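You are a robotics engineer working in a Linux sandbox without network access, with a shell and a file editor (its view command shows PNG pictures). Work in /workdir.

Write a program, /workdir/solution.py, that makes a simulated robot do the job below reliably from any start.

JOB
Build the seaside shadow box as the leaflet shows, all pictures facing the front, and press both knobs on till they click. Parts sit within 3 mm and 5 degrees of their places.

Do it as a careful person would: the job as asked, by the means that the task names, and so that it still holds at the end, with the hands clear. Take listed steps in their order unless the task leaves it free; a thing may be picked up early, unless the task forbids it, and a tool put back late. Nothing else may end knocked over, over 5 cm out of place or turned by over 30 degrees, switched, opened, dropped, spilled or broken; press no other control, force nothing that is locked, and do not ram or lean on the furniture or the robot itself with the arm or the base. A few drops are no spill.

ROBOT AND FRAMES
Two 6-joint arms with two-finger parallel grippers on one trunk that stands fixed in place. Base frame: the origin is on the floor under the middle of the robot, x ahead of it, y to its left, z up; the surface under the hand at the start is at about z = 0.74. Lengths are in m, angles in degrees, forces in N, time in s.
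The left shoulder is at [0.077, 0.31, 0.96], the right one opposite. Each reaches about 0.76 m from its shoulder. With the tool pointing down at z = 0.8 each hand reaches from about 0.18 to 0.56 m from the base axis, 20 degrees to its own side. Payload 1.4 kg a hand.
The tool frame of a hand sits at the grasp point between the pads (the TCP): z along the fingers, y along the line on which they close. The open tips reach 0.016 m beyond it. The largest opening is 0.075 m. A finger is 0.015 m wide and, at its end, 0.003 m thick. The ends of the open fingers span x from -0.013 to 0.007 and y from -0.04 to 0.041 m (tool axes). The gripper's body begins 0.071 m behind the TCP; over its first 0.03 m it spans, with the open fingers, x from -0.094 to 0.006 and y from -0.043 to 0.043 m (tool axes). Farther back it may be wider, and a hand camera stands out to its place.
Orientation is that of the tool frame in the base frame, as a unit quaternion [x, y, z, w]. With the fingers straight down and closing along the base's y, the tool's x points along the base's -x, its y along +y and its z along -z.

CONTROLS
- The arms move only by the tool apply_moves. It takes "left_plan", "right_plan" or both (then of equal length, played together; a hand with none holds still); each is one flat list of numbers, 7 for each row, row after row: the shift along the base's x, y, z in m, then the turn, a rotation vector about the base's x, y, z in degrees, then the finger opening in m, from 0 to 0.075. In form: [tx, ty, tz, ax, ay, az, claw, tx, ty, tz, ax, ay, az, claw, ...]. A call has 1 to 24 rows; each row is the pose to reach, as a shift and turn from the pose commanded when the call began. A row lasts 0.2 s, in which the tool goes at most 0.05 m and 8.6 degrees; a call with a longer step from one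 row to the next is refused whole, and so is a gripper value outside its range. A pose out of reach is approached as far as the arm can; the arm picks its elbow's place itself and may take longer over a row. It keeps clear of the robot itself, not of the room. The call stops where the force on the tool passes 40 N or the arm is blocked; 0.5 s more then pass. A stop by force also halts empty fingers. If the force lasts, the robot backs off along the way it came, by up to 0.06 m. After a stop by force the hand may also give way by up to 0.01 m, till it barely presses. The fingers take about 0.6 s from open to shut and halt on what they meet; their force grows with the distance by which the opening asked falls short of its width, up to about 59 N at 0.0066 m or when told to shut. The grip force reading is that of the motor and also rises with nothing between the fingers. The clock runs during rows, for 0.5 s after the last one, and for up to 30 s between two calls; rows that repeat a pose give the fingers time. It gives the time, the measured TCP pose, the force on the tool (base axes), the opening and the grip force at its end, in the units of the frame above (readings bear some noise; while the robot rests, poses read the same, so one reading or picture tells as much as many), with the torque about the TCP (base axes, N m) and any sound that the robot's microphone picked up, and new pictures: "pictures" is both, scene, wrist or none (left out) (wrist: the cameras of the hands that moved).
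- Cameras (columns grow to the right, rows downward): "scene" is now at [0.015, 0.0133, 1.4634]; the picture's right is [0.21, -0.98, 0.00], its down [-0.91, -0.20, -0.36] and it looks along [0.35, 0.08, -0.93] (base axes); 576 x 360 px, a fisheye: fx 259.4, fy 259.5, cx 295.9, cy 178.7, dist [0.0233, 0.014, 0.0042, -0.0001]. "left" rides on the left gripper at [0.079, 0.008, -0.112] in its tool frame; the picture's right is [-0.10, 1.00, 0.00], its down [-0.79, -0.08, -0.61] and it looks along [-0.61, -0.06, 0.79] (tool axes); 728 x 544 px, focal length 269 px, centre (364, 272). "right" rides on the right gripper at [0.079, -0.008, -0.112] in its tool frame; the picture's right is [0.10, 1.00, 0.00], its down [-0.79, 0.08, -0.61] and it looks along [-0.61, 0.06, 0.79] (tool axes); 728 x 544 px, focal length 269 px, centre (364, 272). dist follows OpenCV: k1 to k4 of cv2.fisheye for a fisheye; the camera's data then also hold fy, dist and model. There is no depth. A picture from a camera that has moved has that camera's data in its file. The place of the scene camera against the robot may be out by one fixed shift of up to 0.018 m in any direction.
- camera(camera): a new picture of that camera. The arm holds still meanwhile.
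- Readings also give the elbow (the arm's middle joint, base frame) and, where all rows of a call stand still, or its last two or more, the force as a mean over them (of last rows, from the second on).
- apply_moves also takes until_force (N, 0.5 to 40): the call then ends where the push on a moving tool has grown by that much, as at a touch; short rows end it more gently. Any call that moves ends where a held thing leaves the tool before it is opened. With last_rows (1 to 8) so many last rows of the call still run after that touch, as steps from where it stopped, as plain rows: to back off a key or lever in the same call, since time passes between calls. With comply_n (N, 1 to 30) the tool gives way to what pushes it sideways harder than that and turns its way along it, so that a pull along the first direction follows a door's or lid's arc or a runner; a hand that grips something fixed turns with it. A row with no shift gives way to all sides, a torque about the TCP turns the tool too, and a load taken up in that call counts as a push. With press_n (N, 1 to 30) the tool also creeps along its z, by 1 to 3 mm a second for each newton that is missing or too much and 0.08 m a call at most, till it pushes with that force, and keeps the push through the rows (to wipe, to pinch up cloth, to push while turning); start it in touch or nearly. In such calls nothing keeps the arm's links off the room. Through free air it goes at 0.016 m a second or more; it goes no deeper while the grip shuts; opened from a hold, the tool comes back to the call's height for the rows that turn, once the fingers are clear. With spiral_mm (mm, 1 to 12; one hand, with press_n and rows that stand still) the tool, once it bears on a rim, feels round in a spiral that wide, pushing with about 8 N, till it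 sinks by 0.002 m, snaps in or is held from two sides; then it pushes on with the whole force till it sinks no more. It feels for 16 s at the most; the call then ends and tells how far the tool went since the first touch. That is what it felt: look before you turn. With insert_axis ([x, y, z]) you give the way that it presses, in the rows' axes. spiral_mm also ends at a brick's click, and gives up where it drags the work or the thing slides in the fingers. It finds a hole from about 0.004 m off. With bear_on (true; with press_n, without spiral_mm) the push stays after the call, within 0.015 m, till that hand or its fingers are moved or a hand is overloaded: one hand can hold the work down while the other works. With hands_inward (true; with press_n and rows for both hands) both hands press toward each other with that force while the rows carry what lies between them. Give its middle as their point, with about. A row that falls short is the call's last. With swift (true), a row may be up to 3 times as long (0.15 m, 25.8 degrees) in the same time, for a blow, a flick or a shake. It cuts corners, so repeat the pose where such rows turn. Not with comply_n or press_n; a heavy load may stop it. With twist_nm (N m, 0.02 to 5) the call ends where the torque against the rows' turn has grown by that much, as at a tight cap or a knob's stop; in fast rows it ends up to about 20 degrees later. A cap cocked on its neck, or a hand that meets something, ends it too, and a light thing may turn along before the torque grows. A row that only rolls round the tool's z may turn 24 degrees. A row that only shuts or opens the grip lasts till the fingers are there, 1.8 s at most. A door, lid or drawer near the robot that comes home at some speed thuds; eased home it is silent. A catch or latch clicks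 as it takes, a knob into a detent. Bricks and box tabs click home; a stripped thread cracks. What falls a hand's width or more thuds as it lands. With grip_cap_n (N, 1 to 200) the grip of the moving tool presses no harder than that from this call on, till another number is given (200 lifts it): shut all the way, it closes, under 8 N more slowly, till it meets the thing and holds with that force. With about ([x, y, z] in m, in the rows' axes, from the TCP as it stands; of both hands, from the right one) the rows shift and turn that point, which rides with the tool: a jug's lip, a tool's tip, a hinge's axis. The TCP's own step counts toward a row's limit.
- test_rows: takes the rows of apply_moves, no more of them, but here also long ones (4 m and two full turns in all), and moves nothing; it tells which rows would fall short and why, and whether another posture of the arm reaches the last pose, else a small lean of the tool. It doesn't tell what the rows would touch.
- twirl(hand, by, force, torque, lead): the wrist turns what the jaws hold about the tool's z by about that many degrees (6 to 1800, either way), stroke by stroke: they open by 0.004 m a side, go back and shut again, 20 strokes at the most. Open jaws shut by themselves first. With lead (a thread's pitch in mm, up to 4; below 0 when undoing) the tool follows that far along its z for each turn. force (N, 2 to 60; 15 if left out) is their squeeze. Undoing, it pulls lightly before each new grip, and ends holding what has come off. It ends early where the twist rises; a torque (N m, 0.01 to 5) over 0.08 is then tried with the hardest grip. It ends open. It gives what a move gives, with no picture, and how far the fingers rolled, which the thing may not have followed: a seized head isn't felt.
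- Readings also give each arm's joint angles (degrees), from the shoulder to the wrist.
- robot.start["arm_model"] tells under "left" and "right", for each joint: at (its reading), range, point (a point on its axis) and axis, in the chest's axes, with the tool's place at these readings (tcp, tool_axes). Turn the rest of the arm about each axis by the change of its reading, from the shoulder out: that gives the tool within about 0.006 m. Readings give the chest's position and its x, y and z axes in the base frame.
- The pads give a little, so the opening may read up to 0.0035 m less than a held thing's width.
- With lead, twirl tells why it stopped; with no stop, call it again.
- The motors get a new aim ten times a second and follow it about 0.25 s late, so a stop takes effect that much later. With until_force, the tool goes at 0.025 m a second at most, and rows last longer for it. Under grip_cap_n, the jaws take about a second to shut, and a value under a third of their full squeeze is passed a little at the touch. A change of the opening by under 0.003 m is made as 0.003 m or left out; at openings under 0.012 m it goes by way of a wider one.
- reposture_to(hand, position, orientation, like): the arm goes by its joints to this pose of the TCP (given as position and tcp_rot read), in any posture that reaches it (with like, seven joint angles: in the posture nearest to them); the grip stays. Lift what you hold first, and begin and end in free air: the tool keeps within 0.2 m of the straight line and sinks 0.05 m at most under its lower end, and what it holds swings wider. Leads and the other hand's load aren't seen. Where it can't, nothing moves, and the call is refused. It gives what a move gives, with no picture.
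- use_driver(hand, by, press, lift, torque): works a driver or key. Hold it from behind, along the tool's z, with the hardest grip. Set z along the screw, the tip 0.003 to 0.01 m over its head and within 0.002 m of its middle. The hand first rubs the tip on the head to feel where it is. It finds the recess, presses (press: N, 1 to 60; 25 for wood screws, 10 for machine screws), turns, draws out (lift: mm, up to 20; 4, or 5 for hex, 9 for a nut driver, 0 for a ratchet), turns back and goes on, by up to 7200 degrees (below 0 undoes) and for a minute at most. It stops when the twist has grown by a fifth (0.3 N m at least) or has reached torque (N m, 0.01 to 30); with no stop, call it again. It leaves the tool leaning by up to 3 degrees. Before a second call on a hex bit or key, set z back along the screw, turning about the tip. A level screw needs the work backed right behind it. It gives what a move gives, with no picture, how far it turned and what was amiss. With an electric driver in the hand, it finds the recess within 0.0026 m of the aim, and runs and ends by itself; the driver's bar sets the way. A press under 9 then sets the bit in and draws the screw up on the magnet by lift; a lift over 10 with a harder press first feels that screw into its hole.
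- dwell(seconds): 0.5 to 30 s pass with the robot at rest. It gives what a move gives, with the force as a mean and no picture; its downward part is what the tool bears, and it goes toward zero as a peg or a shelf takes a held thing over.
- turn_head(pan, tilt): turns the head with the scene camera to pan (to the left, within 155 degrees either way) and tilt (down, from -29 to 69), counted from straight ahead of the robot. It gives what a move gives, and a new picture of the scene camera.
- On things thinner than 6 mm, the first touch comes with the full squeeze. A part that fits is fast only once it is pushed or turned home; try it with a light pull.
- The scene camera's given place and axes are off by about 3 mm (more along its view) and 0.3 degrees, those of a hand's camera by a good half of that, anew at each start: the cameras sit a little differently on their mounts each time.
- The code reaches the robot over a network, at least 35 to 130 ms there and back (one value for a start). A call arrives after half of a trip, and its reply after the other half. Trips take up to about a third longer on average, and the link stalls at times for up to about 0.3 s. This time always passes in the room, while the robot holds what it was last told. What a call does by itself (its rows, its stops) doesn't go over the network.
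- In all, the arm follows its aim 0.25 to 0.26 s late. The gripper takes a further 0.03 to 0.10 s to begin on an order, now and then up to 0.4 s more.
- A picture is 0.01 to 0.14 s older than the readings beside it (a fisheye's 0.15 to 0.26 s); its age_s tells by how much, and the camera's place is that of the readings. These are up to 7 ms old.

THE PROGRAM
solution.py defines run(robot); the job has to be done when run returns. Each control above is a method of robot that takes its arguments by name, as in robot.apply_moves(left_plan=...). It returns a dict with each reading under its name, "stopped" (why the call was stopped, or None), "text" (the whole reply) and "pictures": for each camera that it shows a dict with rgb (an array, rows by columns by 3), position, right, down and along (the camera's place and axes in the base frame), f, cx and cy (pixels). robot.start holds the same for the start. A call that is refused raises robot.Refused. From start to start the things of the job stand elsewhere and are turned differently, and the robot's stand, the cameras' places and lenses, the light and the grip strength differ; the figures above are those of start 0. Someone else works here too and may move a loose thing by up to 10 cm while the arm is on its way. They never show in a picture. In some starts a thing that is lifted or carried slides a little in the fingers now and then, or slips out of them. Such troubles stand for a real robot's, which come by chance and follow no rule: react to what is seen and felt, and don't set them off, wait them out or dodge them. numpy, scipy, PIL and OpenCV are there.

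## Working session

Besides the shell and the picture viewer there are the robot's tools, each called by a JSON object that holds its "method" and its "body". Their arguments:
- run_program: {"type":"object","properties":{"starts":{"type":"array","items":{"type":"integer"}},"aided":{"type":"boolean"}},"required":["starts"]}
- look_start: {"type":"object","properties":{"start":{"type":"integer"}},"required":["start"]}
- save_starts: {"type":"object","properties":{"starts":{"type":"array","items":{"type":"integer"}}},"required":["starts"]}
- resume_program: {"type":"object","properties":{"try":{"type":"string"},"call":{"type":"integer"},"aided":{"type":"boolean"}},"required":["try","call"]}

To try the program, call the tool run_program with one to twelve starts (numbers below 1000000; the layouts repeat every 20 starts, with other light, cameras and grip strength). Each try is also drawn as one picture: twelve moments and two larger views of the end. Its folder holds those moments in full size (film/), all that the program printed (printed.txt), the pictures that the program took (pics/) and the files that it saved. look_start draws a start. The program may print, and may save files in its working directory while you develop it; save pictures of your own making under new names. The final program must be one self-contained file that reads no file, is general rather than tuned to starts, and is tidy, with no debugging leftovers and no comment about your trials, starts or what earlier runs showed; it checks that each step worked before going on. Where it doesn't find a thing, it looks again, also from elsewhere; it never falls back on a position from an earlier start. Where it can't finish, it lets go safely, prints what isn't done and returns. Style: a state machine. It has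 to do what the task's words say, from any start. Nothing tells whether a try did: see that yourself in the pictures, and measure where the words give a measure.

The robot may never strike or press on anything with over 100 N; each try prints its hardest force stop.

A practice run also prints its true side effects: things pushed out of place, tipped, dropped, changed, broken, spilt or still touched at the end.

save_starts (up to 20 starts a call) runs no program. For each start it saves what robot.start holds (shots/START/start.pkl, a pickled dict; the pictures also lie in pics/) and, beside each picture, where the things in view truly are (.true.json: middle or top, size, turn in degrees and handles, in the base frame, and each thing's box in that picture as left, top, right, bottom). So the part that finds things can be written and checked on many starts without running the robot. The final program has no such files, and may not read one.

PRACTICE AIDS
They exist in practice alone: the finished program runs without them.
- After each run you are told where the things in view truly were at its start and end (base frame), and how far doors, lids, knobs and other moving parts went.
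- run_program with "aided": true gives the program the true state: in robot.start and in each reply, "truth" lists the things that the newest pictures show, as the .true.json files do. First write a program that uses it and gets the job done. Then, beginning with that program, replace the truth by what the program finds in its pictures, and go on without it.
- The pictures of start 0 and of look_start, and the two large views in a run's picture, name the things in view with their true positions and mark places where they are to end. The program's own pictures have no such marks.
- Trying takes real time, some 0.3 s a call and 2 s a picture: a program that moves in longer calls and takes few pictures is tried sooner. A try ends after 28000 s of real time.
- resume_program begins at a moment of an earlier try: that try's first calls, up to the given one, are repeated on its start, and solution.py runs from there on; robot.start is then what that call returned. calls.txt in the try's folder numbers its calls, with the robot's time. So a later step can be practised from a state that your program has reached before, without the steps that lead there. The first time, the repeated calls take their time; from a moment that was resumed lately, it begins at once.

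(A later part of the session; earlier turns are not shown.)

```bash
cd /workdir && cat src/80_job.py
```

```text
# ---------------------------------------------------------------------------
# The job, as a state machine: each state does one step and returns the next
# ---------------------------------------------------------------------------
class Job(Crew):
    GAZES = ((0, 58), (15, 62), (-15, 62), (0, 48))
    PECKS = ((0, 0), (0, 0), (0, 1.2), (0, -1.2), (1.5, 0), (-1.5, 0))
    MOST_STATES, MOST_TROUBLES = 50, 5

    def __init__(self, robot):
        super().__init__(robot)
        self.todo, self.borrowed, self.eyes = list(self.kit.parts), {}, []
        self.states = self.troubles = self.clicks = 0
        self.grip = self.lift = self.fitting = self.mover = self.goal = None

    def run(self):
        state = self.survey
        while state is not None:
            self.states += 1
            try:
                state = state()
            except (Trouble, self.robot.Refused) as trouble:
                print(f"Trouble: {trouble}.")
                self.troubles += 1
                state = self.recover if self.troubles <= self.MOST_TROUBLES + 2 else self.give_up

    def spent(self):
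        """Whether the present part has taken too many steps, or has given too much trouble."""
        return self.states > self.MOST_STATES or self.troubles > self.MOST_TROUBLES

    def survey(self):
        """Finds everything with the scene camera; what stays hidden is sought with the hands' cameras."""
        kit = self.kit
        self.park(*self.arms.values())
        for gaze in self.GAZES:
            view = self.overview(*gaze)
            known = [thing for thing in kit.things() if thing.parent is None and thing is not kit.leaflet]
            if known and gaze == self.GAZES[0]:
                for thing in known:
                    self.belief.loosen(thing, flat(2, 0.1 if thing in kit.knobs else 1))
                matches = self.study(view, known[0])
                kit.unknown += [thing for thing in known if not matches[thing].seen]
            kit.seek_unknown(view)
            if not kit.unknown:
                return self.choose if self.plan.homes else self.calibrate
        raise Trouble("not in sight: " + ", ".join(thing.name for thing in kit.unknown))

    def calibrate(self):
        """Each hand looks at its board and at the box, which tells how its joints are off."""
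        boards = self.kit.boards
        for arm in reversed(self.arms.values()):
            self.park(self.other(arm))
            for thing in (boards[arm.side], self.kit.box):
                if self.visit(arm, self.plan.overlooks(arm, thing)):
                    self.find_fingers(arm, self.sight(arm, thing))
        self.plan.homes = {board: board.pose() for board in boards.values()}
        return self.choose

    def choose(self):
        """Decides whether the next part can be built in, or the box or its board has to be moved first."""
        holding = any(map(self.load, self.arms.values()))
        if self.spent():
            return self.put_back if holding else self.give_up
        if not self.todo:
            return self.tidy
        part, plan = self.todo[0], self.plan
        options = plan.pick_options(part)
        costs = [option[0] for option in options]
        if np.isinf(min(costs)):
            self.mover, self.goal = part.board, plan.board_goal(part.board, self.todo)
            if self.goal is None:
                raise Trouble(f"the {part.name} cannot be reached")
            return self.drag
        if holding:
            if np.isfinite(plan.seat_option(part, part.local, BRUSH)[0]):
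                return self.carry
        elif choice := plan.grip_for(part, options):
            self.grip, self.lift = choice
            return self.pick
        self.mover, self.goal = self.kit.box, plan.box_goal(self.todo, costs)
        if self.goal is not None:
            return self.drag
        if holding:
            return self.put_back
        raise Trouble(f"there is no place for the box at which the {part.name} goes in")

    def drag(self):
        """Slides the box or a board over the table toward its goal."""
        thing, belief = self.mover, self.belief
        passengers = [part for part in self.kit.loose() if self.kit.lies_on(thing, part.pose()[:3, 3])]
        if thing is not self.kit.box:
            self.borrowed.setdefault(thing, thing.pose())
        with belief.riding(passengers, thing):
            haul = self.plan.haul(thing, self.plan.track(thing, self.goal))
            if haul is None:
                raise Trouble(f"the {thing.name} cannot be gripped")
            arm, grip, thickness, count = haul
            self.park(self.other(arm))
            if not self.take_hold(arm, thing, grip, 0.035, thickness):
                return self.choose
            track, held = self.plan.track(thing, self.goal)[:count], inverse(thing.pose()) @ arm.pose()
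            try:
                arm.glide([shift(z=-2 * MM) @ T @ held for T in track], pace=0.008, rest=2, free=False)
                lag = blend(np.eye(4), track[-1] @ inverse(levelled(arm.pose() @ inverse(held))), 0.8)
                if arm.solve(lag @ track[-1] @ held)[1] > 1:
                    arm.glide([shift(z=-2 * MM) @ lag @ track[-1] @ held], pace=0.004, rest=2, free=False)
                arm.relax()
            finally:
                belief.put(thing, None, levelled(arm.pose() @ inverse(held)), flat(6, 4))
        arm.jaws(thickness + PICK_GAP)
        arm.rise(0.035)
        self.sight(arm, thing)
        return self.choose

    def pick(self):
        """Takes the next part and lifts it clear. One that already stands in its seat is only pressed home."""
        part, kit = self.todo[0], self.kit
        arm, base = self.arms[part.side], part.parent
        if not self.take_hold(arm, part, self.grip, self.lift, part.thickness):
            return self.choose
        if base is None:
            part.holder = inverse(part.board.pose()) @ part.pose()
        self.belief.attach(part, arm.tool)
        self.loosen_in_hand(part, (0.3, 3, 0.3), (3, 0.5, 3))
        centred = sigmas(0.15, (2, 0, 3) if part in kit.knobs else (1, 0, 0.2))
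        self.belief.steer(part, inverse(self.grip), inverse(part.local) @ shift(*PINCH), slice(1, 6, 2), centred)
        if base is kit.box:
            self.eyes = [arm]
            return self.insert
        self.clicks = arm.clicks
        arm.rise(part.depth + 0.018, pace=0.004)
        self.belief.loosen(part.board, flat(1, 0.5))
        self.check_grip(arm, part)
        return self.choose

    def check_grip(self, arm, part):
        if not arm.holds(part.thickness):
            raise Trouble(f"the {part.name} has slipped out of the fingers")

    def carry(self):
        """Brings the part above its seat."""
        part = self.todo[0]
        arm = self.arms[part.side]
        _, seat, hover = self.plan.seat_option(part, part.local, BRUSH)
        fitting = self.fitting = Fitting(arm, part, self.kit.box, seat, part.entry, hover)
        heights = np.arange(hover, (PIN_TOP + 14) * MM - seat[2, 3], 0.005)
        fitting.hover = max([z for z in heights if arm.solve(fitting.aim(z))[1] > 4], default=hover)
        if self.hover_over(fitting) and np.isfinite(self.plan.seat_option(part, part.local, BRUSH)[0]):
            return self.insert
        return self.choose

    def put_back(self):
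        """Brings the part above the place from which it was taken."""
        part = self.todo[0]
        self.fitting = Fitting(self.arms[part.side], part, part.board, part.holder, part.depth, part.depth + 0.03)
        return self.insert if self.hover_over(self.fitting) or self.hover_over(self.fitting) else self.give_up

    def hover_over(self, fitting):
        """Takes the part to where its way down starts, and sees how it is held. Tells whether that place still holds."""
        arm, part = fitting.arm, fitting.part
        aimed = fitting.aim(fitting.hover)
        self.travel(arm, shift(z=0.004) @ aimed)
        self.check_grip(arm, part)
        self.sight(arm, fitting.base)
        if np.greater(gap(fitting.aim(fitting.hover), aimed), (0.015, 6)).any():
            return False
        self.loosen_in_hand(part, (1.5, 0.05, 4), (0.3, 4, 0.1))
        self.eyes = [self.other(arm), arm]
        if not (part.upright and self.post_watcher(fitting)):
            self.eyes = [arm]
            self.park(self.other(arm))
            self.check(fitting, self.eyes)
        return np.less(gap(fitting.aim(fitting.hover), aimed), (0.015, 6)).all()

    def insert(self):
        """Lines the part up just above its socket, grooves or pins, and lowers it home."""
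        fitting = self.fitting
        arm, part = fitting.arm, fitting.part
        for offset in self.PECKS:
            if not fitting.engaged():
                fitting.approach()
                for _ in range(3):
                    arm.settle(fitting.aim(fitting.entry + 5 * MM), fitting.foot(), sigmas((2, 2, 2.5), 1.5), 3)
                    error = fitting.errors()
                    self.check_grip(arm, part)
                    self.check(fitting, self.eyes)
                    if np.abs(fitting.errors() - error).max() < 3 * MM:
                        break
                fitting.enter(offset)
            fitting.lower(offset)
            self.check_grip(arm, part)
            self.belief.loosen(fitting.base, flat(1, 0.5))
            self.loosen_in_hand(part, (0.5, 0.1, 0.5), (0.7, 1.5, 0.2))
            self.check(fitting, self.eyes)
            if fitting.seated():
                return self.press if part in self.kit.knobs and fitting.base is self.kit.box else self.release
        if fitting.engaged():
            return self.release
        raise Trouble(f"the {part.name} does not go in")

    def press(self):
        """Presses a knob on until it clicks."""
        arm, start = self.fitting.arm, self.fitting.arm.pose()
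        for newtons, sway in ((8, 0), (13, 0), (18, 0), (22, 1.5), (26, 0)):
            if arm.clicks == self.clicks:
                arm.push(start, self.fitting.foot(), newtons, sway)
        arm.push(start, self.fitting.foot(), 1)
        arm.relax()
        if arm.clicks == self.clicks:
            raise Trouble(f"the {self.fitting.part.name} does not click")
        return self.release

    def release(self):
        """Lets go of the part and draws back."""
        fitting = self.fitting
        arm, part, height = fitting.arm, fitting.part, max(fitting.height(), 0)
        arm.jaws(part.thickness + RELEASE_GAP)
        self.belief.put(part, fitting.base, shift(z=height / 2) @ fitting.seat,
                        sigmas((0.5, 0.5, 1.5 + height / MM / 2), (1.5, 1, 0.7)))
        self.belief.loosen(fitting.base, flat(1, 0.5))
        arm.rise(max(self.lift, fitting.hover if fitting.entry < 0.02 else 0), pace=0.006)
        return self.inspect

    def inspect(self):
        """Checks that the part sits in its place."""
        fitting = self.fitting
        part, matches = fitting.part, self.check(fitting, self.eyes)
        if any(match.missing for match in matches) and not any(match.clear for match in matches):
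            self.belief.loosen(part, sigmas((1, 1, 10), (2, 3, 1)))
            matches = self.check(fitting, self.eyes)
            if all(match.missing for match in matches):
                raise Trouble(f"the {part.name} is not seen in its place")
        if fitting.base is not self.kit.box:
            if not part.upright:
                self.belief.attach(part, None)
        elif np.less(gap(part.local, fitting.seat), (2.5 * MM, 4.5)).all():
            self.belief.put(part, fitting.base, fitting.seat, IN_SLOT)
            self.todo.remove(part)
            self.states = self.troubles = 0
        else:
            raise Trouble(f"the {part.name} does not sit right")
        return self.choose

    def tidy(self):
        """Pushes back a board that was pulled far from its place, and draws the hands away."""
        for board, home in self.borrowed.items():
            if gap(board.pose(), home)[0] > 0.035:
                self.mover, self.goal = board, home
                return self.drag
        self.park(*self.arms.values())
        print("The shadow box is built, and both knobs have clicked.")

    def recover(self):
        """Gets the hands clear after a step went wrong, so that the table can be looked over anew."""
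        for arm in self.arms.values():
            part = self.load(arm)
            arm.jaws(arm.opening)
            if part and arm.holds(part.thickness):
                if self.fitting and self.fitting.part is part and self.fitting.engaged():
                    return self.give_up if self.spent() else self.insert
            else:
                self.let_go(arm)
                self.kit.unknown += [part] if part else []
            self.back_off(arm)
        return self.choose if self.spent() else self.survey

    def give_up(self):
        """Sets down what is held, draws the hands away, and tells what is not done."""
        for arm in self.arms.values():
            with contextlib.suppress(Trouble, self.robot.Refused):
                if self.load(arm):
                    self.creep(arm, -0.005, lambda clearance: clearance < 4 * MM)
                self.let_go(arm)
                self.back_off(arm)
        with contextlib.suppress(Trouble, self.robot.Refused):
            self.park(*self.arms.values())
        print("Not done: " + (", ".join(part.name for part in self.todo) or "pushing the board back") + ".")


def run(robot):
    Job(robot).run()
```

```bash
cd /workdir && cat src/60_arm.py src/65_kit.py
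```

```text
# ---------------------------------------------------------------------------
# Moving an arm
# ---------------------------------------------------------------------------
class Trouble(Exception):
    """A step did not work out."""


class Obstacles:
    """The bounding boxes of some (mesh, pose) items."""
    FAR = 0.04

    def __init__(self, items):
        solids = [(inverse(T @ middle), half) for mesh, T in items for middle, half in mesh.solids]
        self.frames = np.array([frame for frame, _ in solids]).reshape(-1, 4, 4)
        self.halves = np.array([half for _, half in solids]).reshape(-1, 3)

    def distances(self, points, chosen=slice(None)):
        frames = self.frames[chosen]
        beyond = np.abs(points @ frames[:, :3, :3].transpose(0, 2, 1) + frames[:, None, :3, 3]) - self.halves[chosen, None]
        return np.linalg.norm(np.maximum(beyond, 0), axis=2) + np.minimum(beyond.max(2), 0)

    def clearance(self, T, probes):
        """The least gap, up to FAR, between the boxes and balls (x, y, z, radius) given in the frame T."""
        points = apply(T, probes[:, :3])
        low, high = points.min(0), points.max(0)
        frames = self.frames
        middles = -(frames[:, None, :3, 3] @ frames[:, :3, :3])[:, 0]
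        extents = (self.halves[:, None] @ np.abs(frames[:, :3, :3]))[:, 0] + self.FAR + probes[:, 3].max()
        near = ((middles + extents > low) & (middles - extents < high)).all(1)
        return min((self.distances(points, near) - probes[:, 3]).min(initial=self.FAR), self.FAR)


class Arm:
    """One arm. All poses that it is given are true ones, as the belief has them."""
    OFFSETS = np.radians([0.5, 0.6, 0.6, 3, 2.5, 3.5])
    SLACK = sigmas(1.2, 0.35)
    FRICTION = np.array([0.13, 0.5, 0.2, 0.15, 0.24, 0.18])
    SCATTER, LEAST_STEP = np.radians([0.1, 0.14, 0.18, 0.16, 0.12, 0.13]), 0.06
    STIFFNESS = np.radians([80, 80, 80, 11, 10, 10])

    def __init__(self, robot, belief, side):
        self.robot, self.belief, self.side, self.chain = robot, belief, side, Chain(robot.start, side)
        self.outward = 1 if side == "left" else -1
        self.berth = shift(0.186, 0.48 * self.outward, 0.99) @ turn("z", 55 * self.outward) @ DOWN
        self.shoulder = belief.add(Thing("shoulder", None, None, np.eye(4)), sigmas(25, 0.05))
        self.joints = belief.add(Joints(self.chain, self.shoulder), self.OFFSETS)
        self.tool = belief.add(Thing("hand", None, self.joints, np.eye(4)), self.SLACK)
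        # Whatever the joints' offsets, the position reads about right on the table ahead of the shoulder.
        self.joints.read(shift(0.38, 0.31 * self.outward, 0.8) @ DOWN)
        belief.tell(belief.slopes(self.joints)[:3], np.zeros(3), np.full(3, 2.5 * MM))
        self.clicks = 0
        self.note(robot.start)
        self.mount = inverse(self.joints.reading) @ camera_pose(robot.start["pictures"][side])
        self.lens = hand_picture(robot.start["pictures"][side]).lens
        self.camera = belief.add(Thing("camera", None, self.tool, self.mount), sigmas(1.5, 0.2))
        self.command, self.opening = self.joints.reading, self.width
        self.friction, self.sag = self.FRICTION, np.zeros(6)

    def pose(self):
        return self.tool.pose()

    def items(self):
        return hand_items(self.pose(), self.width)

    def fingers(self):
        return Mesh().add(FINGER, shift(y=self.width / 2)).add(FINGER, MIRROR @ shift(y=self.width / 2))

    def links(self):
        """The forearm and the wrist, as rough bars."""
        bars, places = [], apply(self.shoulder.local, self.joints.places)
        for a, b in zip(places[1:5], places[2:6]):
            length = np.linalg.norm(b - a)
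            axis = np.cross((0, 0, 1), b - a)
            lean = rotation(axis / (np.linalg.norm(axis) + 1e-9) * np.arccos((b - a)[2] / length))
            bars.append((Mesh().block((-42, 42), (-42, 42), (-30, length / MM + 30), CHARCOAL), pose(a, lean)))
        return bars

    def balls(self, angles):
        """Balls (x, y, z, radius) that outline the arm from the elbow on, at these joint readings."""
        places = apply(self.shoulder.local, self.chain.forward(angles + self.joints.offsets)[1])
        spine, hand = np.vstack([np.linspace(places[2], places[3], 7), places[4:]]), hand_probes(self.opening)[::3]
        return np.vstack([np.c_[spine, np.full(len(spine), 0.05)], np.c_[apply(self.place(angles), hand[:, :3]), hand[:, 3]]])

    def holds(self, thickness):
        return self.opening == 0 and thickness - 3.6 * MM < self.width < thickness + 1.5 * MM

    def note(self, reply):
        """Takes in the readings of a reply. What was known of the arm's give fades as it moves."""
        side = self.side
        reading = pose(reply[side + "_position"], Rotation.from_quat(reply[side + "_tcp_rot"]).as_matrix())
        distance, angle = gap(reading, self.joints.reading)
        travel = distance / 0.25 + angle / 60
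        share = np.exp(-travel)
        self.tool.local = nudge(share * step_of(self.tool.local))
        self.belief.fade(self.tool, share, self.SLACK)
        self.belief.loosen(self.joints, self.OFFSETS * 0.03 * np.sqrt(travel))
        self.joints.read(reading)
        self.width = reply[side + "_width"]
        self.clicks += any(sound in reply["text"] for sound in ("snap", "click"))

    def solve(self, poses):
        """Joint readings at which the tool truly has these poses, and the degrees to spare."""
        return self.chain.solve(inverse(self.shoulder.local) @ poses @ inverse(self.tool.local), self.joints.offsets)

    def place(self, angles):
        """The tool's true pose at these joint readings."""
        return self.shoulder.local @ self.chain.forward(angles + self.joints.offsets)[0] @ self.tool.local

    def send(self, commands, opening=None, rest=1, pace=0.03, **options):
        """Plays commanded poses, with rows put between them as needed, and holds the last one for some rows."""
        self.opening = self.opening if opening is None else opening
        rows = []
        for a, b in zip([self.command, *commands], commands):
            count = max(1, int(np.ceil(max(np.divide(gap(a, b), (pace, 6))))))
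            rows += [blend(a, b, (k + 1) / count) for k in range(count)]
        rows += [rows[-1] if rows else self.command] * rest
        for first in range(0, len(rows), 22):
            chunk, origin = rows[first:first + 22], self.command
            plan = [[*(T[:3, 3] - origin[:3, 3]), *np.degrees(rotation_vector(T[:3, :3] @ origin[:3, :3].T)), self.opening]
                    for T in chunk]
            reply = self.robot.apply_moves(**{self.side + "_plan": np.ravel(plan).tolist()}, **options)
            self.note(reply)
            self.command = chunk[-1]
            if reply["stopped"] or "out of reach" in reply["text"]:
                self.command = self.joints.reading
                raise Trouble(f"the {self.side} arm was stopped: {reply['stopped'] or 'out of reach'}")

    def eased(self, path):
        """A path of joint readings with more put between them where the elbow, nearly straight, has to go slowly."""
        rows = []
        for a, b in zip([self.joints.angles, *path], path):
            rate = np.interp(min(a[2], b[2]), (30, 55), (2, 6))
            rows += list(np.linspace(a, b, 2 + int(abs(b[2] - a[2]) / rate))[1:])
        return rows

    def drive(self, path, free=True, lead=0.0, **options):
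        """Goes through joint readings, commanding each joint ahead by a lead and by what its friction holds back.

        A joint that is to stay is commanded to the middle of its friction band. In free air, the
        error that remains tells how wide the bands are and where they lie.
        """
        reached, ways, commands = self.joints.angles, np.zeros(6), []
        for angles in self.eased(path):
            moving = np.abs(angles - reached) > self.LEAST_STEP
            ways = np.where(moving, np.sign(angles - reached), ways)
            reached = np.where(moving, angles, reached)
            commands.append(self.aim(reached + lead + ways * self.friction))
        self.send(commands, **options)
        if free:
            short = np.clip(reached - self.joints.angles, -1, 1)
            self.sag = np.clip(self.sag + 0.3 * short * ((ways != 0) | (np.abs(short) > 0.3)), -2.5, 2.5)
            self.friction = np.clip(self.friction + 0.1 * np.clip(short, -0.4, 0.4) * ways,
                                    0.5 * self.FRICTION, 2 * self.FRICTION)

    def aim(self, angles):
        """The pose to command for these joint angles, given how the joints sag."""
        return self.chain.forward(np.clip(angles + self.sag, *(self.chain.limits + (0.5, -0.5)).T))[0]

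    def lead(self, points, forces):
        """The degrees by which the soft joints are deflected when the hand exerts forces at points (base frame)."""
        here = self.pose()
        force, torque = np.sum(forces, 0), np.cross(np.subtract(points, here[:3, 3]), forces).sum(0)
        return self.joints.slopes.T @ np.r_[force @ here[:3, :3], torque @ here[:3, :3]] / self.STIFFNESS

    def glide(self, poses, pace=0.01, **options):
        """Goes straight from pose to pose."""
        path = []
        for a, b in zip([self.pose(), *poses], poses):
            count = max(1, int(np.ceil(max(np.divide(gap(a, b), (pace, 4))))))
            path += [blend(a, b, (k + 1) / count) for k in range(count)]
        self.drive(self.solve(path)[0], **options)

    def rise(self, height, **options):
        self.glide([shift(z=height) @ self.pose()], **options)

    def error(self, goal, point):
        """The step that would bring a point of the tool to the goal, and that point's step for a radian of each joint.

        Both are given in level axes: along the fingers' faces, across them, and up.
        """
        here, along = self.pose(), np.cross(goal[:3, 1], (0, 0, 1))
        along /= np.linalg.norm(along)
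        axes = np.array([along, np.cross((0, 0, 1), along), (0, 0, 1)])
        step = np.r_[axes @ (apply(goal, point) - apply(here, point)), axes @ rotation_vector(goal[:3, :3] @ here[:3, :3].T)]
        return step, adjoint(inverse(pose(apply(here, point), axes.T)) @ self.joints.pose()) @ self.joints.slopes

    def step_to(self, goal, point, tolerance, **options):
        """One small move toward the goal. As each joint that moves adds some scatter, only the useful ones do."""
        step, slopes = self.error(goal, point)
        step, slopes, best = step / tolerance, slopes / tolerance[:, None], (np.inf, None)
        for used in list(itertools.product((0, 1), repeat=6))[1:]:
            change = np.linalg.lstsq(slopes * used, step, rcond=None)[0]
            change *= np.degrees(np.abs(change)) > self.LEAST_STEP
            scatter = (slopes * self.SCATTER * (change != 0)) ** 2
            cost = ((step - slopes @ change) ** 2).sum() + 0.5 * scatter.sum() + 1e3 * (not change.any())
            best = min(best, (cost, np.degrees(change)), key=lambda option: option[0])
        self.drive([self.joints.angles + best[1]], **options)

    def settle(self, goal, point, tolerance, tries=8, **options):
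        """Corrects the arm until a point of the tool is within a tolerance of where it would be at the goal."""
        for _ in range(tries):
            if (np.abs(self.error(goal, point)[0]) < tolerance).all():
                return
            self.step_to(goal, point, tolerance, **options)

    def push(self, goal, point, newtons, sway=0.0):
        """Presses a point of the tool straight down, by deflecting the joints from where they would be at a goal.

        With sway, a level force meanwhile winds outward to that many newtons, which works a caught part loose.
        """
        turns = np.linspace(0, 2, 15)[:15 * (sway > 0)]
        winding = sway * (0.4 + 0.3 * turns) * np.exp(2j * np.pi * turns)
        angles, commands = self.solve(goal)[0], []
        for level in (0, 0, *winding, 0):
            lead = self.lead([apply(self.pose(), point)], [(level.real, level.imag, -newtons)])
            commands.append(self.aim(angles + lead + np.clip(lead, -self.friction, self.friction)))
        self.send(commands, rest=2, pace=0.015 if sway else 0.008)

    def tow(self, track, held, sole):
        """Slides a gripped thing along a track. The joints lead by what the friction under its sole takes."""
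        newtons = 3.5
        for first in range(0, len(track) - 1, 4):
            leg = track[first:first + 5]
            feet, ways = apply(leg[0], sole), apply(leg[-1], sole) - apply(leg[0], sole)
            unit = self.lead(feet, ways / (np.linalg.norm(ways, axis=1)[:, None] + 0.3 * MM) / len(sole))
            goals = [shift(z=-2 * MM) @ T @ held for T in leg[1:]]
            self.glide(goals, pace=0.004, free=False, lead=newtons * unit)
            short, torques = self.solve(goals[-1])[0] - self.joints.angles, unit * self.STIFFNESS
            newtons = np.clip(newtons + 0.6 * short @ torques / (unit @ torques + 0.05), 1, 8)
        self.relax()

    def relax(self):
        """Stops pushing: the joints are commanded to where they are."""
        self.drive([self.joints.angles], free=False, pace=0.008)

    def wait(self):
        self.note(self.robot.dwell(seconds=1.0))

    def jaws(self, opening):
        self.send([], opening, rest=4)

    def exits(self, end, obstacles, probes, room):
        """Clear ways up and in from a pose, each as its cost, its joint readings and the gap at its far end."""
        inward = (self.chain.points[0] - end[:3, 3]) * (1, 1, 0)
        inward /= np.linalg.norm(inward)
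        needed, found = min(obstacles.clearance(end, probes) - 1.5 * MM, room), []
        for lift, pull in itertools.product((0, 0.03, 0.06, 0.1, 0.15), (0, 0.04, 0.09)):
            shares = np.linspace(0, 1, 2 + int((lift + pull) / 0.015))
            steps = np.outer(shares ** 2, inward * pull) + np.outer(shares, (0, 0, lift))
            path, spare = self.solve([shift(*step) @ end for step in steps])
            path = np.clip(path, *(self.chain.limits + (1, -1)).T)
            gaps = [obstacles.clearance(self.place(angles), probes) for angles in path]
            if min(gaps) >= needed:
                stretch = max(min(spare[0], 14) - spare.min(), 0)
                cost = lift + 1.3 * pull + 10 * max(room - gaps[-1], 0) + 0.012 * stretch
                found.append((cost, list(path), gaps[-1] - 1.5 * MM))
        return found

    def route(self, goal, obstacles, probes, room=0.022):
        """Joint readings along a clear way to the goal, or None. The way may rise and draw in at either end."""
        def crossing(a, b, gaps):
            ends = self.place(a), self.place(b)
            distance, angle = gap(*ends)
            path = np.linspace(a, b, 2 + int(max(distance / 0.02, angle / 5, np.abs(b - a).max() / 5)))
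            for T in map(self.place, path):
                needed = min(room, *(near + 0.1 * gap(T, end)[0] for near, end in zip(gaps, ends)))
                if obstacles.clearance(T, probes) < needed:
                    return None
            return list(path)

        pairs = itertools.product(*(self.exits(end, obstacles, probes, room) for end in (self.pose(), goal)))
        for (_, first, near), (_, last, far) in sorted(pairs, key=lambda pair: pair[0][0] + pair[1][0]):
            middle = crossing(first[-1], last[-1], (near, far))
            if middle:
                return first[1:] + middle + last[::-1]
        return None


# ---------------------------------------------------------------------------
# The things of the job, and the ways to hold them
# ---------------------------------------------------------------------------
PINCH = np.array([1.4 * MM, 0, FINGER_TIP])


def at(x, y, z=0.0, yaw=0.0):
    """A level pose, given in mm and degrees."""
    return shift(x * MM, y * MM, z * MM) @ turn("z", yaw)


def grips_at(place, offsets=(0,), leans=(0,), yaws=(0, 180)):
    """Tool poses that pinch across a place's y with the fingertips, each with how awkward it is."""
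    return [(place @ at(offset, 0, 0, yaw) @ turn("y", lean) @ DOWN @ shift(*-PINCH), 0.09 * abs(lean) + 0.1 * abs(offset))
            for offset in offsets for lean in leans for yaw in yaws]


class Part(Thing):
    """A thing to be built in.

    seat is its pose in the box, and turns are the yaws under which it looks the same. entry is how far
    above the seat it meets its socket, grooves or pins, and depth how deep it stands in its holder.
    """

    def __init__(self, name, mesh, side, grips, thickness, seat, entry, depth=0.0, turns=(0,)):
        super().__init__(name, mesh, None, np.eye(4))
        self.side, self.seat, self.turns = side, seat, [turn("z", yaw) for yaw in turns]
        self.thickness, self.entry, self.depth = thickness * MM, entry * MM, depth * MM
        self.height, self.sole = mesh.packed().corners[:, 2].max(), mesh.corners[mesh.corners[:, 2] < 0.1 * MM]
        self.skin = np.pad(mesh.skin(), ((0, 0), (0, 1)))
        self.tolerance = sigmas((0.6, 0.5, 2.0), (1.0, 0.7, min(np.degrees(MM / np.ptp(self.skin[:, 0])), 2)))
        body, own = hand_probes(0), Obstacles([(mesh, np.eye(4))])
        self.grips = [(grip, cost) for grip, cost in grips if own.clearance(grip, body[body[:, 3] > 0]) > 0.012]
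        self.upright, self.board, self.holder = depth > 0, None, None


IN_SLOT = sigmas((0.25, 0.2, 0.15), (1.0, 0.15, 0.3))
LOOSE = sigmas((10, 10, 6), (5, 5, 8))


class Kit:
    """Everything on the table. The parts are listed in the leaflet's order."""

    def __init__(self, belief):
        self.belief, self.parts = belief, []
        self.box, self.leaflet = self.add("box", box_mesh()), self.add("leaflet", leaflet_mesh())
        leans = (0, 15, -15, 30, -30, 45, -45)
        slots = [(holder, length, 9.5) for _, length, holder, _, _, _ in CUTOUTS.values()]
        slots += [(holder, 100, HOLDER_DEPTH) for holder in SIDE_HOLDERS]
        long_slots = [(holder, 152, HOLDER_DEPTH) for holder in (SKY_HOLDER, PANE_HOLDER)]
        self.boards = {"left": self.add("cutout board", board_mesh(slots)),
                       "right": self.add("panel board", board_mesh(long_slots, RAILS))}

        for name, (mesh, _, holder, socket, height, reach) in CUTOUTS.items():
            grips = grips_at(at(0, 0, height), np.unique((-reach, 0, reach)), leans[:5])
            self.stand(Part(name, mesh, "left", grips, 4, at(*socket, FLOOR_TOP), SOCKET_DEPTH, 9.5), holder)
        grooves, grips = POST_TOP - FLOOR_TOP, grips_at(at(0, 0, 66), (0, 15, -15), leans, (0,))
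        for name, x, holder in zip(("left side panel", "right side panel"), (-82.4, 82.4), SIDE_HOLDERS):
            seat = at(x, 0, FLOOR_TOP, 90)
            self.stand(Part(name, side_mesh(), "left", grips, 4, seat, grooves, HOLDER_DEPTH, (0, 180)), holder)
        grips = grips_at(at(0, 0, 67), (0, 15, -15), leans)
        for name, mesh, y, holder in (("sky", sky_mesh(), 56.4, SKY_HOLDER), ("pane", pane_mesh(), -56.4, PANE_HOLDER)):
            self.stand(Part(name, mesh, "right", grips, 4, at(0, y, FLOOR_TOP), grooves, HOLDER_DEPTH), holder)
        self.lid = Part("top frame", lid_mesh(), "right", grips_at(at(0, 0, 11), (0, 12, -12), leans[:5], (0,)), 14,
                        at(0, 0, POST_TOP), PIN_TOP - POST_TOP, turns=(0, 180))
        lid_top = POST_TOP + LID_THICKNESS
        self.knobs = [Part(name, knob_mesh(), "right", grips_at(at(0, 0, 3.5), (0,), leans[:3], (0,)), 18,
                           at(*pin, lid_top), PIN_TOP - lid_top, turns=range(0, 360, 30))
                      for name, pin in zip(("front knob", "back knob"), PINS)]
        self.parts += [belief.add(part, LOOSE) for part in (self.lid, *self.knobs)]
        for part in (self.lid, *self.knobs):
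            part.board = self.boards["right"]
        self.unknown = [*self.boards.values(), self.box, self.leaflet, self.lid, *self.knobs]

        posts = [at(80 * x, 54 * y, POST_TOP - 16, yaw) for x, y in rectangle(-1, 1, -1, 1) for yaw in (0, 90)]
        self.handles = {self.box: [(post, 16 * MM) for post in posts],
                        self.boards["left"]: [(at(*holder, BOARD_TOP + 3), 10.7 * MM) for holder, _, _ in slots],
                        self.boards["right"]: [(at(x, y, BOARD_TOP + 3, 90), 8 * MM) for x in RAILS for y in (-35, -85)]}

    def add(self, name, mesh):
        return self.belief.add(Thing(name, mesh, None, np.eye(4)), LOOSE)

    def stand(self, part, holder):
        part.board, part.holder = self.boards[part.side], at(*holder, BOARD_TOP)
        part.parent, part.local = part.board, part.holder
        self.parts.append(self.belief.add(part, IN_SLOT))

    def with_riders(self, thing):
        return [thing] + [part for part in self.parts if part is not thing and part.rides_on(thing)]

    def things(self):
        """The things whose places are known."""
        return [thing for thing in (self.box, *self.boards.values(), self.leaflet, *self.parts)
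                if not any(thing.rides_on(other) for other in self.unknown)]

    def level(self, place):
        """The height of the surface, board or table, at a place."""
        for board in self.boards.values():
            if self.lies_on(board, place):
                return TABLE_Z + BOARD_TOP * MM
        return TABLE_Z

    def lies_on(self, board, place):
        known = board in self.boards.values() and board not in self.unknown
        return known and np.abs(apply(inverse(board.pose()), place)[:2]).max() < 0.14

    def nearest(self, place):
        """The box or board that is nearest to a place."""
        return min((self.box, *self.boards.values()),
                   key=lambda thing: (not self.lies_on(thing, place), np.linalg.norm(thing.pose()[:3, 3] - place)))

    def loose(self):
        """The parts that lie about by themselves."""
        return [part for part in self.parts if part.parent is None and part not in self.unknown]

    def seek(self, view, thing, middle, distance):
        """Searches a picture for a thing within a distance of a place. Tells whether it was found."""
        things, upright = self.with_riders(thing), turn("z", -90)
        others = [other for other in self.things() if other not in things]
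        if thing in self.knobs:
            spots = [spot for spot in view.red_spots(TABLE_Z + 0.018, 0.018)
                     if np.hypot(*(spot - middle)[:2]) < distance and not self.crowded(spot, others)]
            guesses, reach, sigma = [shift(*spot[:2], self.level(spot)) for spot in spots], 0.005, flat(4, 0.1)
        else:
            if thing is self.lid:
                yaws, z, sigma = range(0, 180, 12), TABLE_Z + 0.012, LOOSE
            else:
                yaws, z, sigma = range(0, 360, 12) if thing is self.box else range(-15, 16, 5), TABLE_Z, flat(10, 8)
                if thing is self.box and thing not in self.unknown:
                    yaws = heading(thing.pose()) + 90 + np.arange(-48, 49, 8)
            spots = np.arange(-int(distance / 0.18), int(distance / 0.18) + 1) * 0.2
            guesses = [shift(middle[0], middle[1] + y, z) @ turn("z", yaw) @ upright for yaw in yaws for y in spots]
            reach = min(distance, 0.17)
        found = view.search(things, guesses, reach, sigma, others).seen
        if found and thing in self.unknown:
            self.unknown.remove(thing)
        return found

    def seek_unknown(self, view):
        """Searches a picture for the things whose places are unknown: the boards first, the rest from where they lie."""
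        left, right = self.boards.values()
        for board, y in ((left, 0.25), (right, -0.33)):
            if board in self.unknown:
                self.seek(view, board, np.array([0.41, y, TABLE_Z]), 0.2)
        if left not in self.unknown and right not in self.unknown:
            middle, tray = (left.pose()[:3, 3] + right.pose()[:3, 3]) / 2, right.pose()[:3, 3]
            places = {self.box: (middle, 0.2), self.leaflet: (middle + (0.2, 0, 0), 0.17), self.lid: (tray, 0.2)}
            for thing, (place, distance) in {**places, **dict.fromkeys(self.knobs, (tray, 0.3))}.items():
                if thing in self.unknown:
                    self.seek(view, thing, place, distance)

    def crowded(self, spot, others):
        """Whether a red patch there belongs to another knob or to a cutout."""
        return any(np.hypot(*(spot - thing.pose()[:3, 3])[:2]) < (0.012 if thing in self.knobs else 0.05)
                   for thing in others if thing in self.knobs or thing.name in CUTOUTS)
```

```bash
cd /workdir && cat src/70_plan.py src/72_fitting.py
```

```text
# ---------------------------------------------------------------------------
# Planning: grips, where the box should stand, and how to drag it there
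# ---------------------------------------------------------------------------
ROBOT_AND_TABLE = (Mesh().block((100, 1200), (-900, 900), (640, TABLE_Z / MM), TABLE_COLOUR)
                   .block((-100, 155), (-490, 490), (700, 865), CHARCOAL).block((-60, 50), (-50, 50), (860, 1500), CHARCOAL)
                   .block((0, 120), (240, 360), (860, 1020), CHARCOAL).block((0, 120), (-360, -240), (860, 1020), CHARCOAL))
NEIGHBOURS = Mesh().block((190, 500), (-140, 200), (0, 110), WHITE)
PICK_GAP, RELEASE_GAP, BRUSH = 18 * MM, 8.5 * MM, 3 * MM


def strain(clearance, spare, least=2.0):
    """The cost of a pose with so much clearance and so many degrees to spare; infinite if they are too few."""
    feasible = (np.asarray(clearance) > 1.5 * MM) & (spare > least)
    return np.where(feasible, 0.012 / np.maximum(clearance, MM) + 20 / np.maximum(spare, 1), np.inf)


def level_poses(x, y, yaw):
    """Poses on the table for arrays of places and headings."""
    x, y, yaw = np.broadcast_arrays(x, y, yaw)
    poses = np.zeros(x.shape + (4, 4))
    poses[..., :3, :3] = spins(np.array([0, 0, 1.0]), np.radians(yaw))
    poses[..., 3] = np.stack([x, y, np.full(x.shape, TABLE_Z), np.ones(x.shape)], -1)
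    return poses


def levelled(T):
    return level_poses(T[0, 3], T[1, 3], heading(T))


def with_load(part, held):
    """Probes of the hand and of a part that it holds at a pose."""
    return np.vstack([hand_probes(part.thickness), np.c_[apply(held, part.skin[:, :3]), part.skin[:, 3]]])


def way_in(part, tool, obstacles, held):
    """The clearance on the way down to a tool pose that seats a part, and the height at which that way starts."""
    probes, hand = with_load(part, held), hand_probes(part.thickness + RELEASE_GAP)
    height = part.entry + 0.014
    while height < 0.14 and obstacles.clearance(shift(z=height) @ tool, probes) < 0.014:
        height += 0.007
    return min(obstacles.clearance(shift(z=z) @ tool, hand) for z in np.arange(0, height, 0.02)), height


def apart(first, second):
    """The least gap between two sets of balls."""
    return (np.linalg.norm(first[:, None, :3] - second[:, :3], axis=2) - first[:, 3:] - second[:, 3]).min()


def camera_ring():
    """Poses all round the origin from which a hand's camera sees it clear of the fingers, and how awkward each is."""
    inward = pose(matrix=np.array([[0, 0, -1], [-1, 0, 0], [0, 1, 0.0]]))
    places = [turn("z", azimuth) @ turn("y", -elevation) @ shift(x=distance) @ inward for azimuth in range(0, 360, 15)
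              for elevation in (25, 35, 45, 55, 65, 77) for distance in (0.22, 0.27, 0.32, 0.39)]
    aims = list(itertools.product((0, 30, -30, 60, -60), (0, 27, -27)))
    turned = [turn("z", roll) @ turn("y", pan) @ turn("x", -13 if pan else -19) for roll, pan in aims]
    return (np.array(places)[:, None] @ turned).reshape(-1, 4, 4), np.tile(np.abs(aims) @ (1 / 150, 1 / 60), len(places))


RING, RING_COSTS = camera_ring()


class Floor:
    """How far each place on the table is from the things that stand on it."""
    CELL, CORNER = 0.004, np.array([0.0, -0.9])

    def __init__(self, items, front):
        free = np.ones((450, 250), np.uint8)
        for mesh, T in items:
            corners = (apply(T, mesh.packed().corners)[:, :2] - self.CORNER) / self.CELL
            cv2.fillConvexPoly(free, cv2.convexHull(np.rint(corners).astype(np.int32)), 0)
        free[:, :int(front / self.CELL)] = 0
        inside = cv2.distanceTransform(1 - free, cv2.DIST_L2, 5)
        self.field = (cv2.distanceTransform(free, cv2.DIST_L2, 5) - inside) * self.CELL

    def clearance(self, thing, poses):
        """The gap round the thing's footprint at each pose."""
        low, high = thing.mesh.packed().corners.min(0), thing.mesh.corners.max(0)
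        ring = np.array(rectangle(low[0], high[0], low[1], high[1]))
        outline = np.vstack([np.linspace(a, b, 10, endpoint=False) for a, b in zip(ring, np.roll(ring, 1, 0))])
        points = outline @ np.swapaxes(poses[..., :2, :2], -1, -2) + poses[..., None, :2, 3]
        cells = np.clip(np.rint((points - self.CORNER) / self.CELL).astype(int), 0, (249, 449))
        return self.field[cells[..., 1], cells[..., 0]].min(-1)


class Planner:
    """Chooses poses that are within reach and clear of the room."""

    def __init__(self, kit, arms):
        self.kit, self.arms, self.seatings, self.homes = kit, arms, {}, {}

    def obstacles(self, arm=None, without=()):
        """What a hand has to keep clear of; with an arm given, the other arm too."""
        items = [thing.item() for thing in self.kit.things() if thing not in without] + [(ROBOT_AND_TABLE, np.eye(4))]
        if self.homes:
            items.append((NEIGHBOURS, self.homes[self.kit.boards["right"]]))
        for other in self.arms.values():
            if arm is not None and other is not arm:
                items += other.items() + other.links()
        return Obstacles(items)

    def floor(self, mover):
        riders = self.kit.with_riders(mover)
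        front = np.mean([apply(home, (0, -0.14, 0))[0] for home in self.homes.values()]) - 0.02
        return Floor([thing.item() for thing in self.kit.things() if thing not in riders], front * (mover is self.kit.box))

    def pick_options(self, part, move=np.eye(4), least=2.0):
        """For each grip, the cost of taking the part (moved, if a move is given), the grip to use, and the lift."""
        arm, obstacles, options = self.arms[part.side], self.obstacles(without=[part]), []
        if part.parent is arm.tool:
            return [(0.0, inverse(part.local), 0.0)]
        hand, usable = hand_probes(part.thickness + PICK_GAP), {option[0] for option in self.seating(part)}
        for number, (grip, awkward) in enumerate(part.grips):
            lift = max(part.height - apply(grip, PINCH)[2], part.depth) + 0.016
            best = np.inf, grip, lift
            for turned in part.turns * (number in usable):
                tools = [shift(z=z) @ part.pose() @ turned @ grip for z in (0, lift / 2, lift)]
                spare = arm.solve(move @ tools)[1].min()
                if spare > least:
                    cost = awkward + strain(min(obstacles.clearance(tool, hand) for tool in tools), spare)
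                    best = min(best, (cost, turned @ grip, lift), key=lambda option: option[0])
            options.append(best)
        return options

    def seating(self, part):
        """For each grip and turn of the part: its number, the tool's poses in the box (down and up), and the clearance.

        A part in the hand has just the one grip, which may brush what is round it.
        """
        held = part.parent is self.arms[part.side].tool
        if held or part not in self.seatings:
            earlier = self.kit.parts[:self.kit.parts.index(part)]
            obstacles = Obstacles([(self.kit.box.mesh, np.eye(4))] + [(other.mesh, other.seat) for other in earlier])
            grips, options = [inverse(part.local)] if held else [grip for grip, _ in part.grips], []
            for (number, grip), turned in itertools.product(enumerate(grips), part.turns):
                tool = part.seat @ turned @ grip
                clearance, height = way_in(part, tool, obstacles, inverse(grip))
                if clearance + BRUSH * held > 1.5 * MM:
                    options.append((number, np.array([tool, shift(z=height) @ tool]), clearance + BRUSH * held))
            if held:
                return options
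            self.seatings[part] = options
        return self.seatings[part]

    def build_costs(self, part, picks, boxes, least):
        """The cost of building the part in, for each grip (rows) and each pose of the box (columns)."""
        costs = np.full((len(picks), len(boxes)), np.inf)
        options = sorted(self.seating(part), key=lambda option: picks[option[0]] + 0.012 / option[2])
        for number, tools, clearance in options[:24]:
            if np.isfinite(picks[number]):
                spare = self.arms[part.side].solve(boxes[:, None] @ tools)[1].min(1)
                costs[number] = np.minimum(costs[number], picks[number] + strain(clearance, spare, least))
        return costs

    def seat_option(self, part, held, brush=0.0):
        """The cost, the seat in the box and the height to start from, for a part held at a pose in the hand."""
        arm, obstacles, best = self.arms[part.side], self.obstacles(without=[part]), (np.inf, part.seat, 0)
        for turned in part.turns:
            tool = self.kit.box.pose() @ part.seat @ turned @ inverse(held)
            if arm.solve(tool)[1] > 1:
                clearance, height = way_in(part, tool, obstacles, held)
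                cost = strain(clearance + brush, arm.solve([tool, shift(z=height) @ tool])[1].min(), 1)
                best = min(best, (cost, part.seat @ turned, height), key=lambda option: option[0])
        return best

    def grip_for(self, part, options):
        """The best (grip, lift) with which the part can be both taken and built in as things stand, or None."""
        costs = self.build_costs(part, [option[0] for option in options], self.kit.box.pose()[None], 3)[:, 0]
        for number in np.argsort(costs)[:6]:
            _, grip, lift = options[number]
            if np.isfinite(costs[number]) and np.isfinite(self.seat_option(part, inverse(grip))[0]):
                return grip, lift
        return None

    def box_goal(self, parts, first_picks):
        """A pose of the box at which as many as can be of the next parts go in with ease, or None."""
        box, here = self.kit.box, self.kit.box.pose()
        grid = np.meshgrid(np.arange(0.24, 0.58, 0.02), np.arange(-0.3, 0.31, 0.02), np.arange(-180, 180, 15))
        boxes = level_poses(*(values.ravel() for values in grid))
        room = self.floor(box).clearance(box, boxes)
        behind = Floor([self.kit.leaflet.item()], 0).clearance(box, boxes)
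        yaws = np.abs(wrap(grid[2].ravel() - heading(here)))
        total = 0.06 / np.clip(room, MM, 0.05) + yaws / 60 + 8 * np.linalg.norm(boxes[:, :3, 3] - here[:3, 3], axis=1)
        alive, served = np.flatnonzero((room > 0.016) & (behind > 0.035)), 0
        for part in parts:
            picks = first_picks if not served else [option[0] for option in self.pick_options(part)]
            if np.isinf(min(picks)):
                picks = [3 * awkward for _, awkward in part.grips]
            for least in (6,) if served else (6, 4.5, 3.5):
                costs = self.build_costs(part, picks, boxes[alive], least).min(0)
                if np.isfinite(costs).any():
                    break
            else:
                break
            total[alive] += 0.4 * costs
            alive, served = alive[np.isfinite(costs)], served + 1
        return boxes[alive[total[alive].argmin()]] if served else None

    def board_goal(self, board, parts):
        """The nearest pose of a board at which the next part on it, and if can be the rest, are in easy reach; or None."""
        parts = [part for part in parts if part is parts[0] or part.parent is board]
        room = 0.1 + apply(inverse(self.homes[board]), board.pose()[:3, 3])[1]
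        if self.kit.lies_on(board, parts[0].pose()[:3, 3]):
            for wanted, pull in itertools.product((parts, parts[:1]), np.arange(0.02, room, 0.01)):
                goal = board.pose() @ shift(y=-pull)
                move = goal @ inverse(board.pose())
                if all(np.isfinite(min(option[0] for option in self.pick_options(part, move, 7))) for part in wanted):
                    return goal
        return None

    def track(self, thing, goal):
        """Level poses along which the thing slides to a goal with room around it."""
        start, floor = thing.pose(), self.floor(thing)
        a, b, arc = start[:2, 3], goal[:2, 3], wrap(heading(goal) - heading(start))
        offsets = np.stack(np.meshgrid(*[np.arange(-0.12, 0.121, 0.02)] * 2), -1).reshape(-1, 2)
        vias, shares, best = (a + b) / 2 + offsets, np.linspace(0, 3, 37), (np.inf, None)
        ends = floor.clearance(thing, np.array([start, goal]))
        needed = np.minimum(0.025, np.minimum(ends[0] + 0.015 * shares, ends[1] + 0.015 * shares[::-1]) - 0.004)
        pull = np.interp(shares, range(4), (0, 1, 1, 0))[:, None]
        places = np.where(shares[:, None] < 1.5, a, b) * (1 - pull) + vias[:, None] * pull
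        for first, second in ((0.5, 0.5), (0.25, 0.75), (0, 1), (0, 0.5), (0.5, 1), (0, 0), (1, 1)):
            yaws = heading(start) + arc * np.interp(shares, range(4), (0, first, second, 1))
            poses = level_poses(places[..., 0], places[..., 1], yaws)
            costs = (np.linalg.norm(vias - a, axis=1) + np.linalg.norm(vias - b, axis=1) + 0.1 * np.hypot(*offsets.T)
                     + 20 * np.maximum(needed - floor.clearance(thing, poses), 0).max(1))
            best = min(best, (costs.min(), poses[costs.argmin()]), key=lambda option: option[0])
        return best[1]

    def haul(self, thing, track):
        """How to drag a thing along as much of a track as can be: arm, grip, thickness, and number of poses."""
        free = [arm for arm in self.arms.values() if arm.opening > 0]
        riders = self.kit.with_riders(thing)
        holds = [(place, thickness, None, 0) for place, thickness in self.kit.handles[thing]]
        holds += [(part.local @ at(x, 0, 70), part.thickness, part, 4) for part in riders[1:]
                  if part.depth == HOLDER_DEPTH * MM for x in (0, 22, -22)]
        if self.kit.lid in riders and thing is self.kit.box:
            holds.append((self.kit.lid.local @ at(0, 0, 15), self.kit.lid.thickness, self.kit.lid, 8))
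        room, best = self.obstacles(without=riders), (np.inf, None)
        for place, thickness, rider, extra in holds:
            own, hand = Obstacles([other.item() for other in riders if other is not rider]), hand_probes(thickness + PICK_GAP)
            for (grip, awkward), arm in itertools.product(grips_at(place, leans=(0, 20, -20)), free):
                angles, spare = arm.solve(track @ grip)
                spare = np.minimum.accumulate(np.minimum(spare, arm.solve(shift(z=0.035) @ track @ grip)[1]))
                smooth = np.cumprod(np.abs(np.diff(angles, axis=0, prepend=angles[:1])).max(1) < 60) > 0
                count = int(((spare > 3) & smooth).sum())
                if count > 3 and 2 * (len(track) - count) < best[0]:
                    clearance = min([own.clearance(shift(z=z) @ thing.pose() @ grip, hand) for z in (0, 0.02)]
                                    + [room.clearance(T @ grip, hand) - 0.004 for T in track[:count:4]])
                    cost = 2 * (len(track) - count) + extra + awkward + strain(clearance, spare[count - 1])
                    best = min(best, (cost, (arm, grip, thickness, count)), key=lambda option: option[0])
        return best[1]

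    def viewpoints(self, arm, point, costs, company):
        """Tool poses, the best first, from which a hand's camera sees a point and its arm keeps off some balls.

        costs tells how much each place of the camera's ring is disliked.
        """
        tools = shift(*point) @ RING @ inverse(arm.camera.local)
        angles, spare = arm.solve(tools)
        costs = np.where(spare > 6, costs + RING_COSTS + 4 / np.maximum(spare, 6), np.inf)
        obstacles, hand, used = self.obstacles(), hand_probes(arm.opening), set()
        for k in np.argsort(costs)[:np.isfinite(costs).sum()]:
            place = tuple(RING[k, :3, 3].round(3))
            if place not in used and obstacles.clearance(tools[k], hand) > 0.035:
                if apart(arm.balls(angles[k]), company) > 0.06:
                    used.add(place)
                    yield tools[k]

    def overlooks(self, arm, thing):
        """Tool poses from which a hand's camera looks down on a thing."""
        distances = np.linalg.norm(RING[:, :3, 3], axis=1)
        costs = np.abs(distances - 0.32) / 0.05 + np.abs(RING[:, 2, 3] / distances - 0.9) / 0.12
        other = next(other for other in self.arms.values() if other is not arm)
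        return self.viewpoints(arm, thing.pose()[:3, 3] + (0, 0, 0.03), costs, other.balls(other.joints.angles))

    def lookouts(self, arm, holder, part, seated):
        """Tool poses, the best first, from which a free hand's camera sees the face of a plate in the other hand.

        It is to be seen where it is, and also with the holder's tool at the pose that seats it.
        """
        tools = holder.pose(), seated
        company = np.vstack([holder.balls(angles) for angles in holder.solve(tools)[0]])
        scenery = [thing.item() for thing in self.kit.things() if thing is not part] + holder.links()
        point = np.mean([apply(tool @ part.local, (0, 0, part.height / 2)) for tool in tools], 0)
        places = RING[:, :3, 3]
        facing = -places @ part.pose()[:3, 1] / (places ** 2).sum(1)
        costs = -2 * np.maximum(facing, -0.8 * facing) - 4 * np.minimum(arm.outward * places[:, 1], 0.05)

        def merit(tool):
            camera, areas = tool @ arm.camera.local, []
            for held in tools:
                items = [(part.mesh, held @ part.local), *hand_items(held, holder.width), *hand_items(tool, arm.width)]
                areas.append((render(items + scenery, camera, arm.lens.scaled(0.4), 1)[1] == 0).sum())
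            return (areas[0] + 0.5 * areas[1]) * (1 if (camera[:3, 3] - point) @ part.pose()[:3, 1] < 0 else 0.7)

        found = [(merit(tool), tool) for tool in itertools.islice(self.viewpoints(arm, point, costs, company), 8)]
        if apart(arm.balls(arm.joints.angles), company) > 0.05:
            found.append((1.4 * merit(arm.pose()), arm.pose()))
        return [tool for merit, tool in sorted(found, key=lambda pair: -pair[0]) if merit > 0]


# ---------------------------------------------------------------------------
# Lowering a held part into a slot or onto pins
# ---------------------------------------------------------------------------
class Fitting:
    """A held part's way down to a seat on a base. It meets the base at the height entry and starts at hover."""
    # Presses, each as newtons down and newtons of sway, for a part that is caught at the mouth or farther in.
    AT_MOUTH = ((2, 0.6), (2, 1.3), (3, 2.0), (4, 2.4))
    INSIDE = (None, (3, 0.0), (5, 1.0), (8, 1.5), (11, 1.5))
    MOUTH, GIVE = 4.5 * MM, 0.25 * MM

    def __init__(self, arm, part, base, seat, entry, hover):
        self.arm, self.part, self.base, self.seat, self.entry, self.hover = arm, part, base, seat, entry, hover

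    def aim(self, height, offset=(0, 0)):
        """The tool's pose that holds the part that high above the seat, and so many mm beside it."""
        return shift(z=height) @ self.base.pose() @ self.seat @ at(*offset) @ inverse(self.part.local)

    def foot(self):
        return self.part.local[:3, 3]

    def errors(self):
        """How far each corner of the part's sole is from its place."""
        return apply(inverse(self.base.pose() @ self.seat) @ self.part.pose(), self.part.sole) - self.part.sole

    def height(self):
        return self.errors()[:, 2].mean()

    def astray(self):
        return np.abs(self.errors()[:, :2]).max()

    def engaged(self):
        return self.errors()[:, 2].max() < self.entry - self.MOUTH and self.astray() < 3.5 * MM

    def seated(self):
        return self.height() < 2 * MM and self.astray() < 3.5 * MM

    def approach(self):
        """Brings the part to just above the mouth, from below or from above."""
        arm, near = self.arm, self.entry + 6 * MM
        if self.height() < near:
            arm.rise(near - self.errors()[:, 2].min(), pace=0.005)
        else:
            arm.settle(self.aim(self.hover), self.foot(), sigmas((2, 2, 6), 1.5), 3)
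            arm.glide([self.aim(near)], pace=0.006)

    def enter(self, offset):
        """Lines the part up finely and sets it into the mouth."""
        self.arm.settle(self.aim(self.entry + 4 * MM, offset), self.foot(), self.part.tolerance, 6)
        self.arm.step_to(self.aim(self.entry - 3 * MM, offset), self.foot(), self.part.tolerance, free=False)

    def lower(self, offset):
        """Lowers the part step by step. Where it catches it is pressed, gently at first, and worked about."""
        lowest, stalls = self.height(), 0
        while lowest > 0.5 * MM and self.astray() < 5 * MM:
            inside = lowest < self.entry - self.MOUTH
            presses = self.INSIDE[:2 if lowest < 2.5 * MM else None] if inside else self.AT_MOUTH
            if stalls >= len(presses):
                break
            if presses[stalls]:
                self.arm.push(self.aim(lowest, (0, 0) if inside else offset), self.foot(), *presses[stalls])
                reached = self.height() + self.GIVE * presses[stalls][0]
            else:
                goal = self.aim(lowest - (0.015 if lowest > 0.018 else 0.006))
                self.arm.step_to(goal, self.foot(), self.part.tolerance * (1, 1, 0.4, 1, 1, 1), free=False)
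                reached = self.height()
            lowest, stalls = (reached, 0) if reached < lowest - 1.5 * MM else (lowest, stalls + 1)
        self.arm.relax()
```

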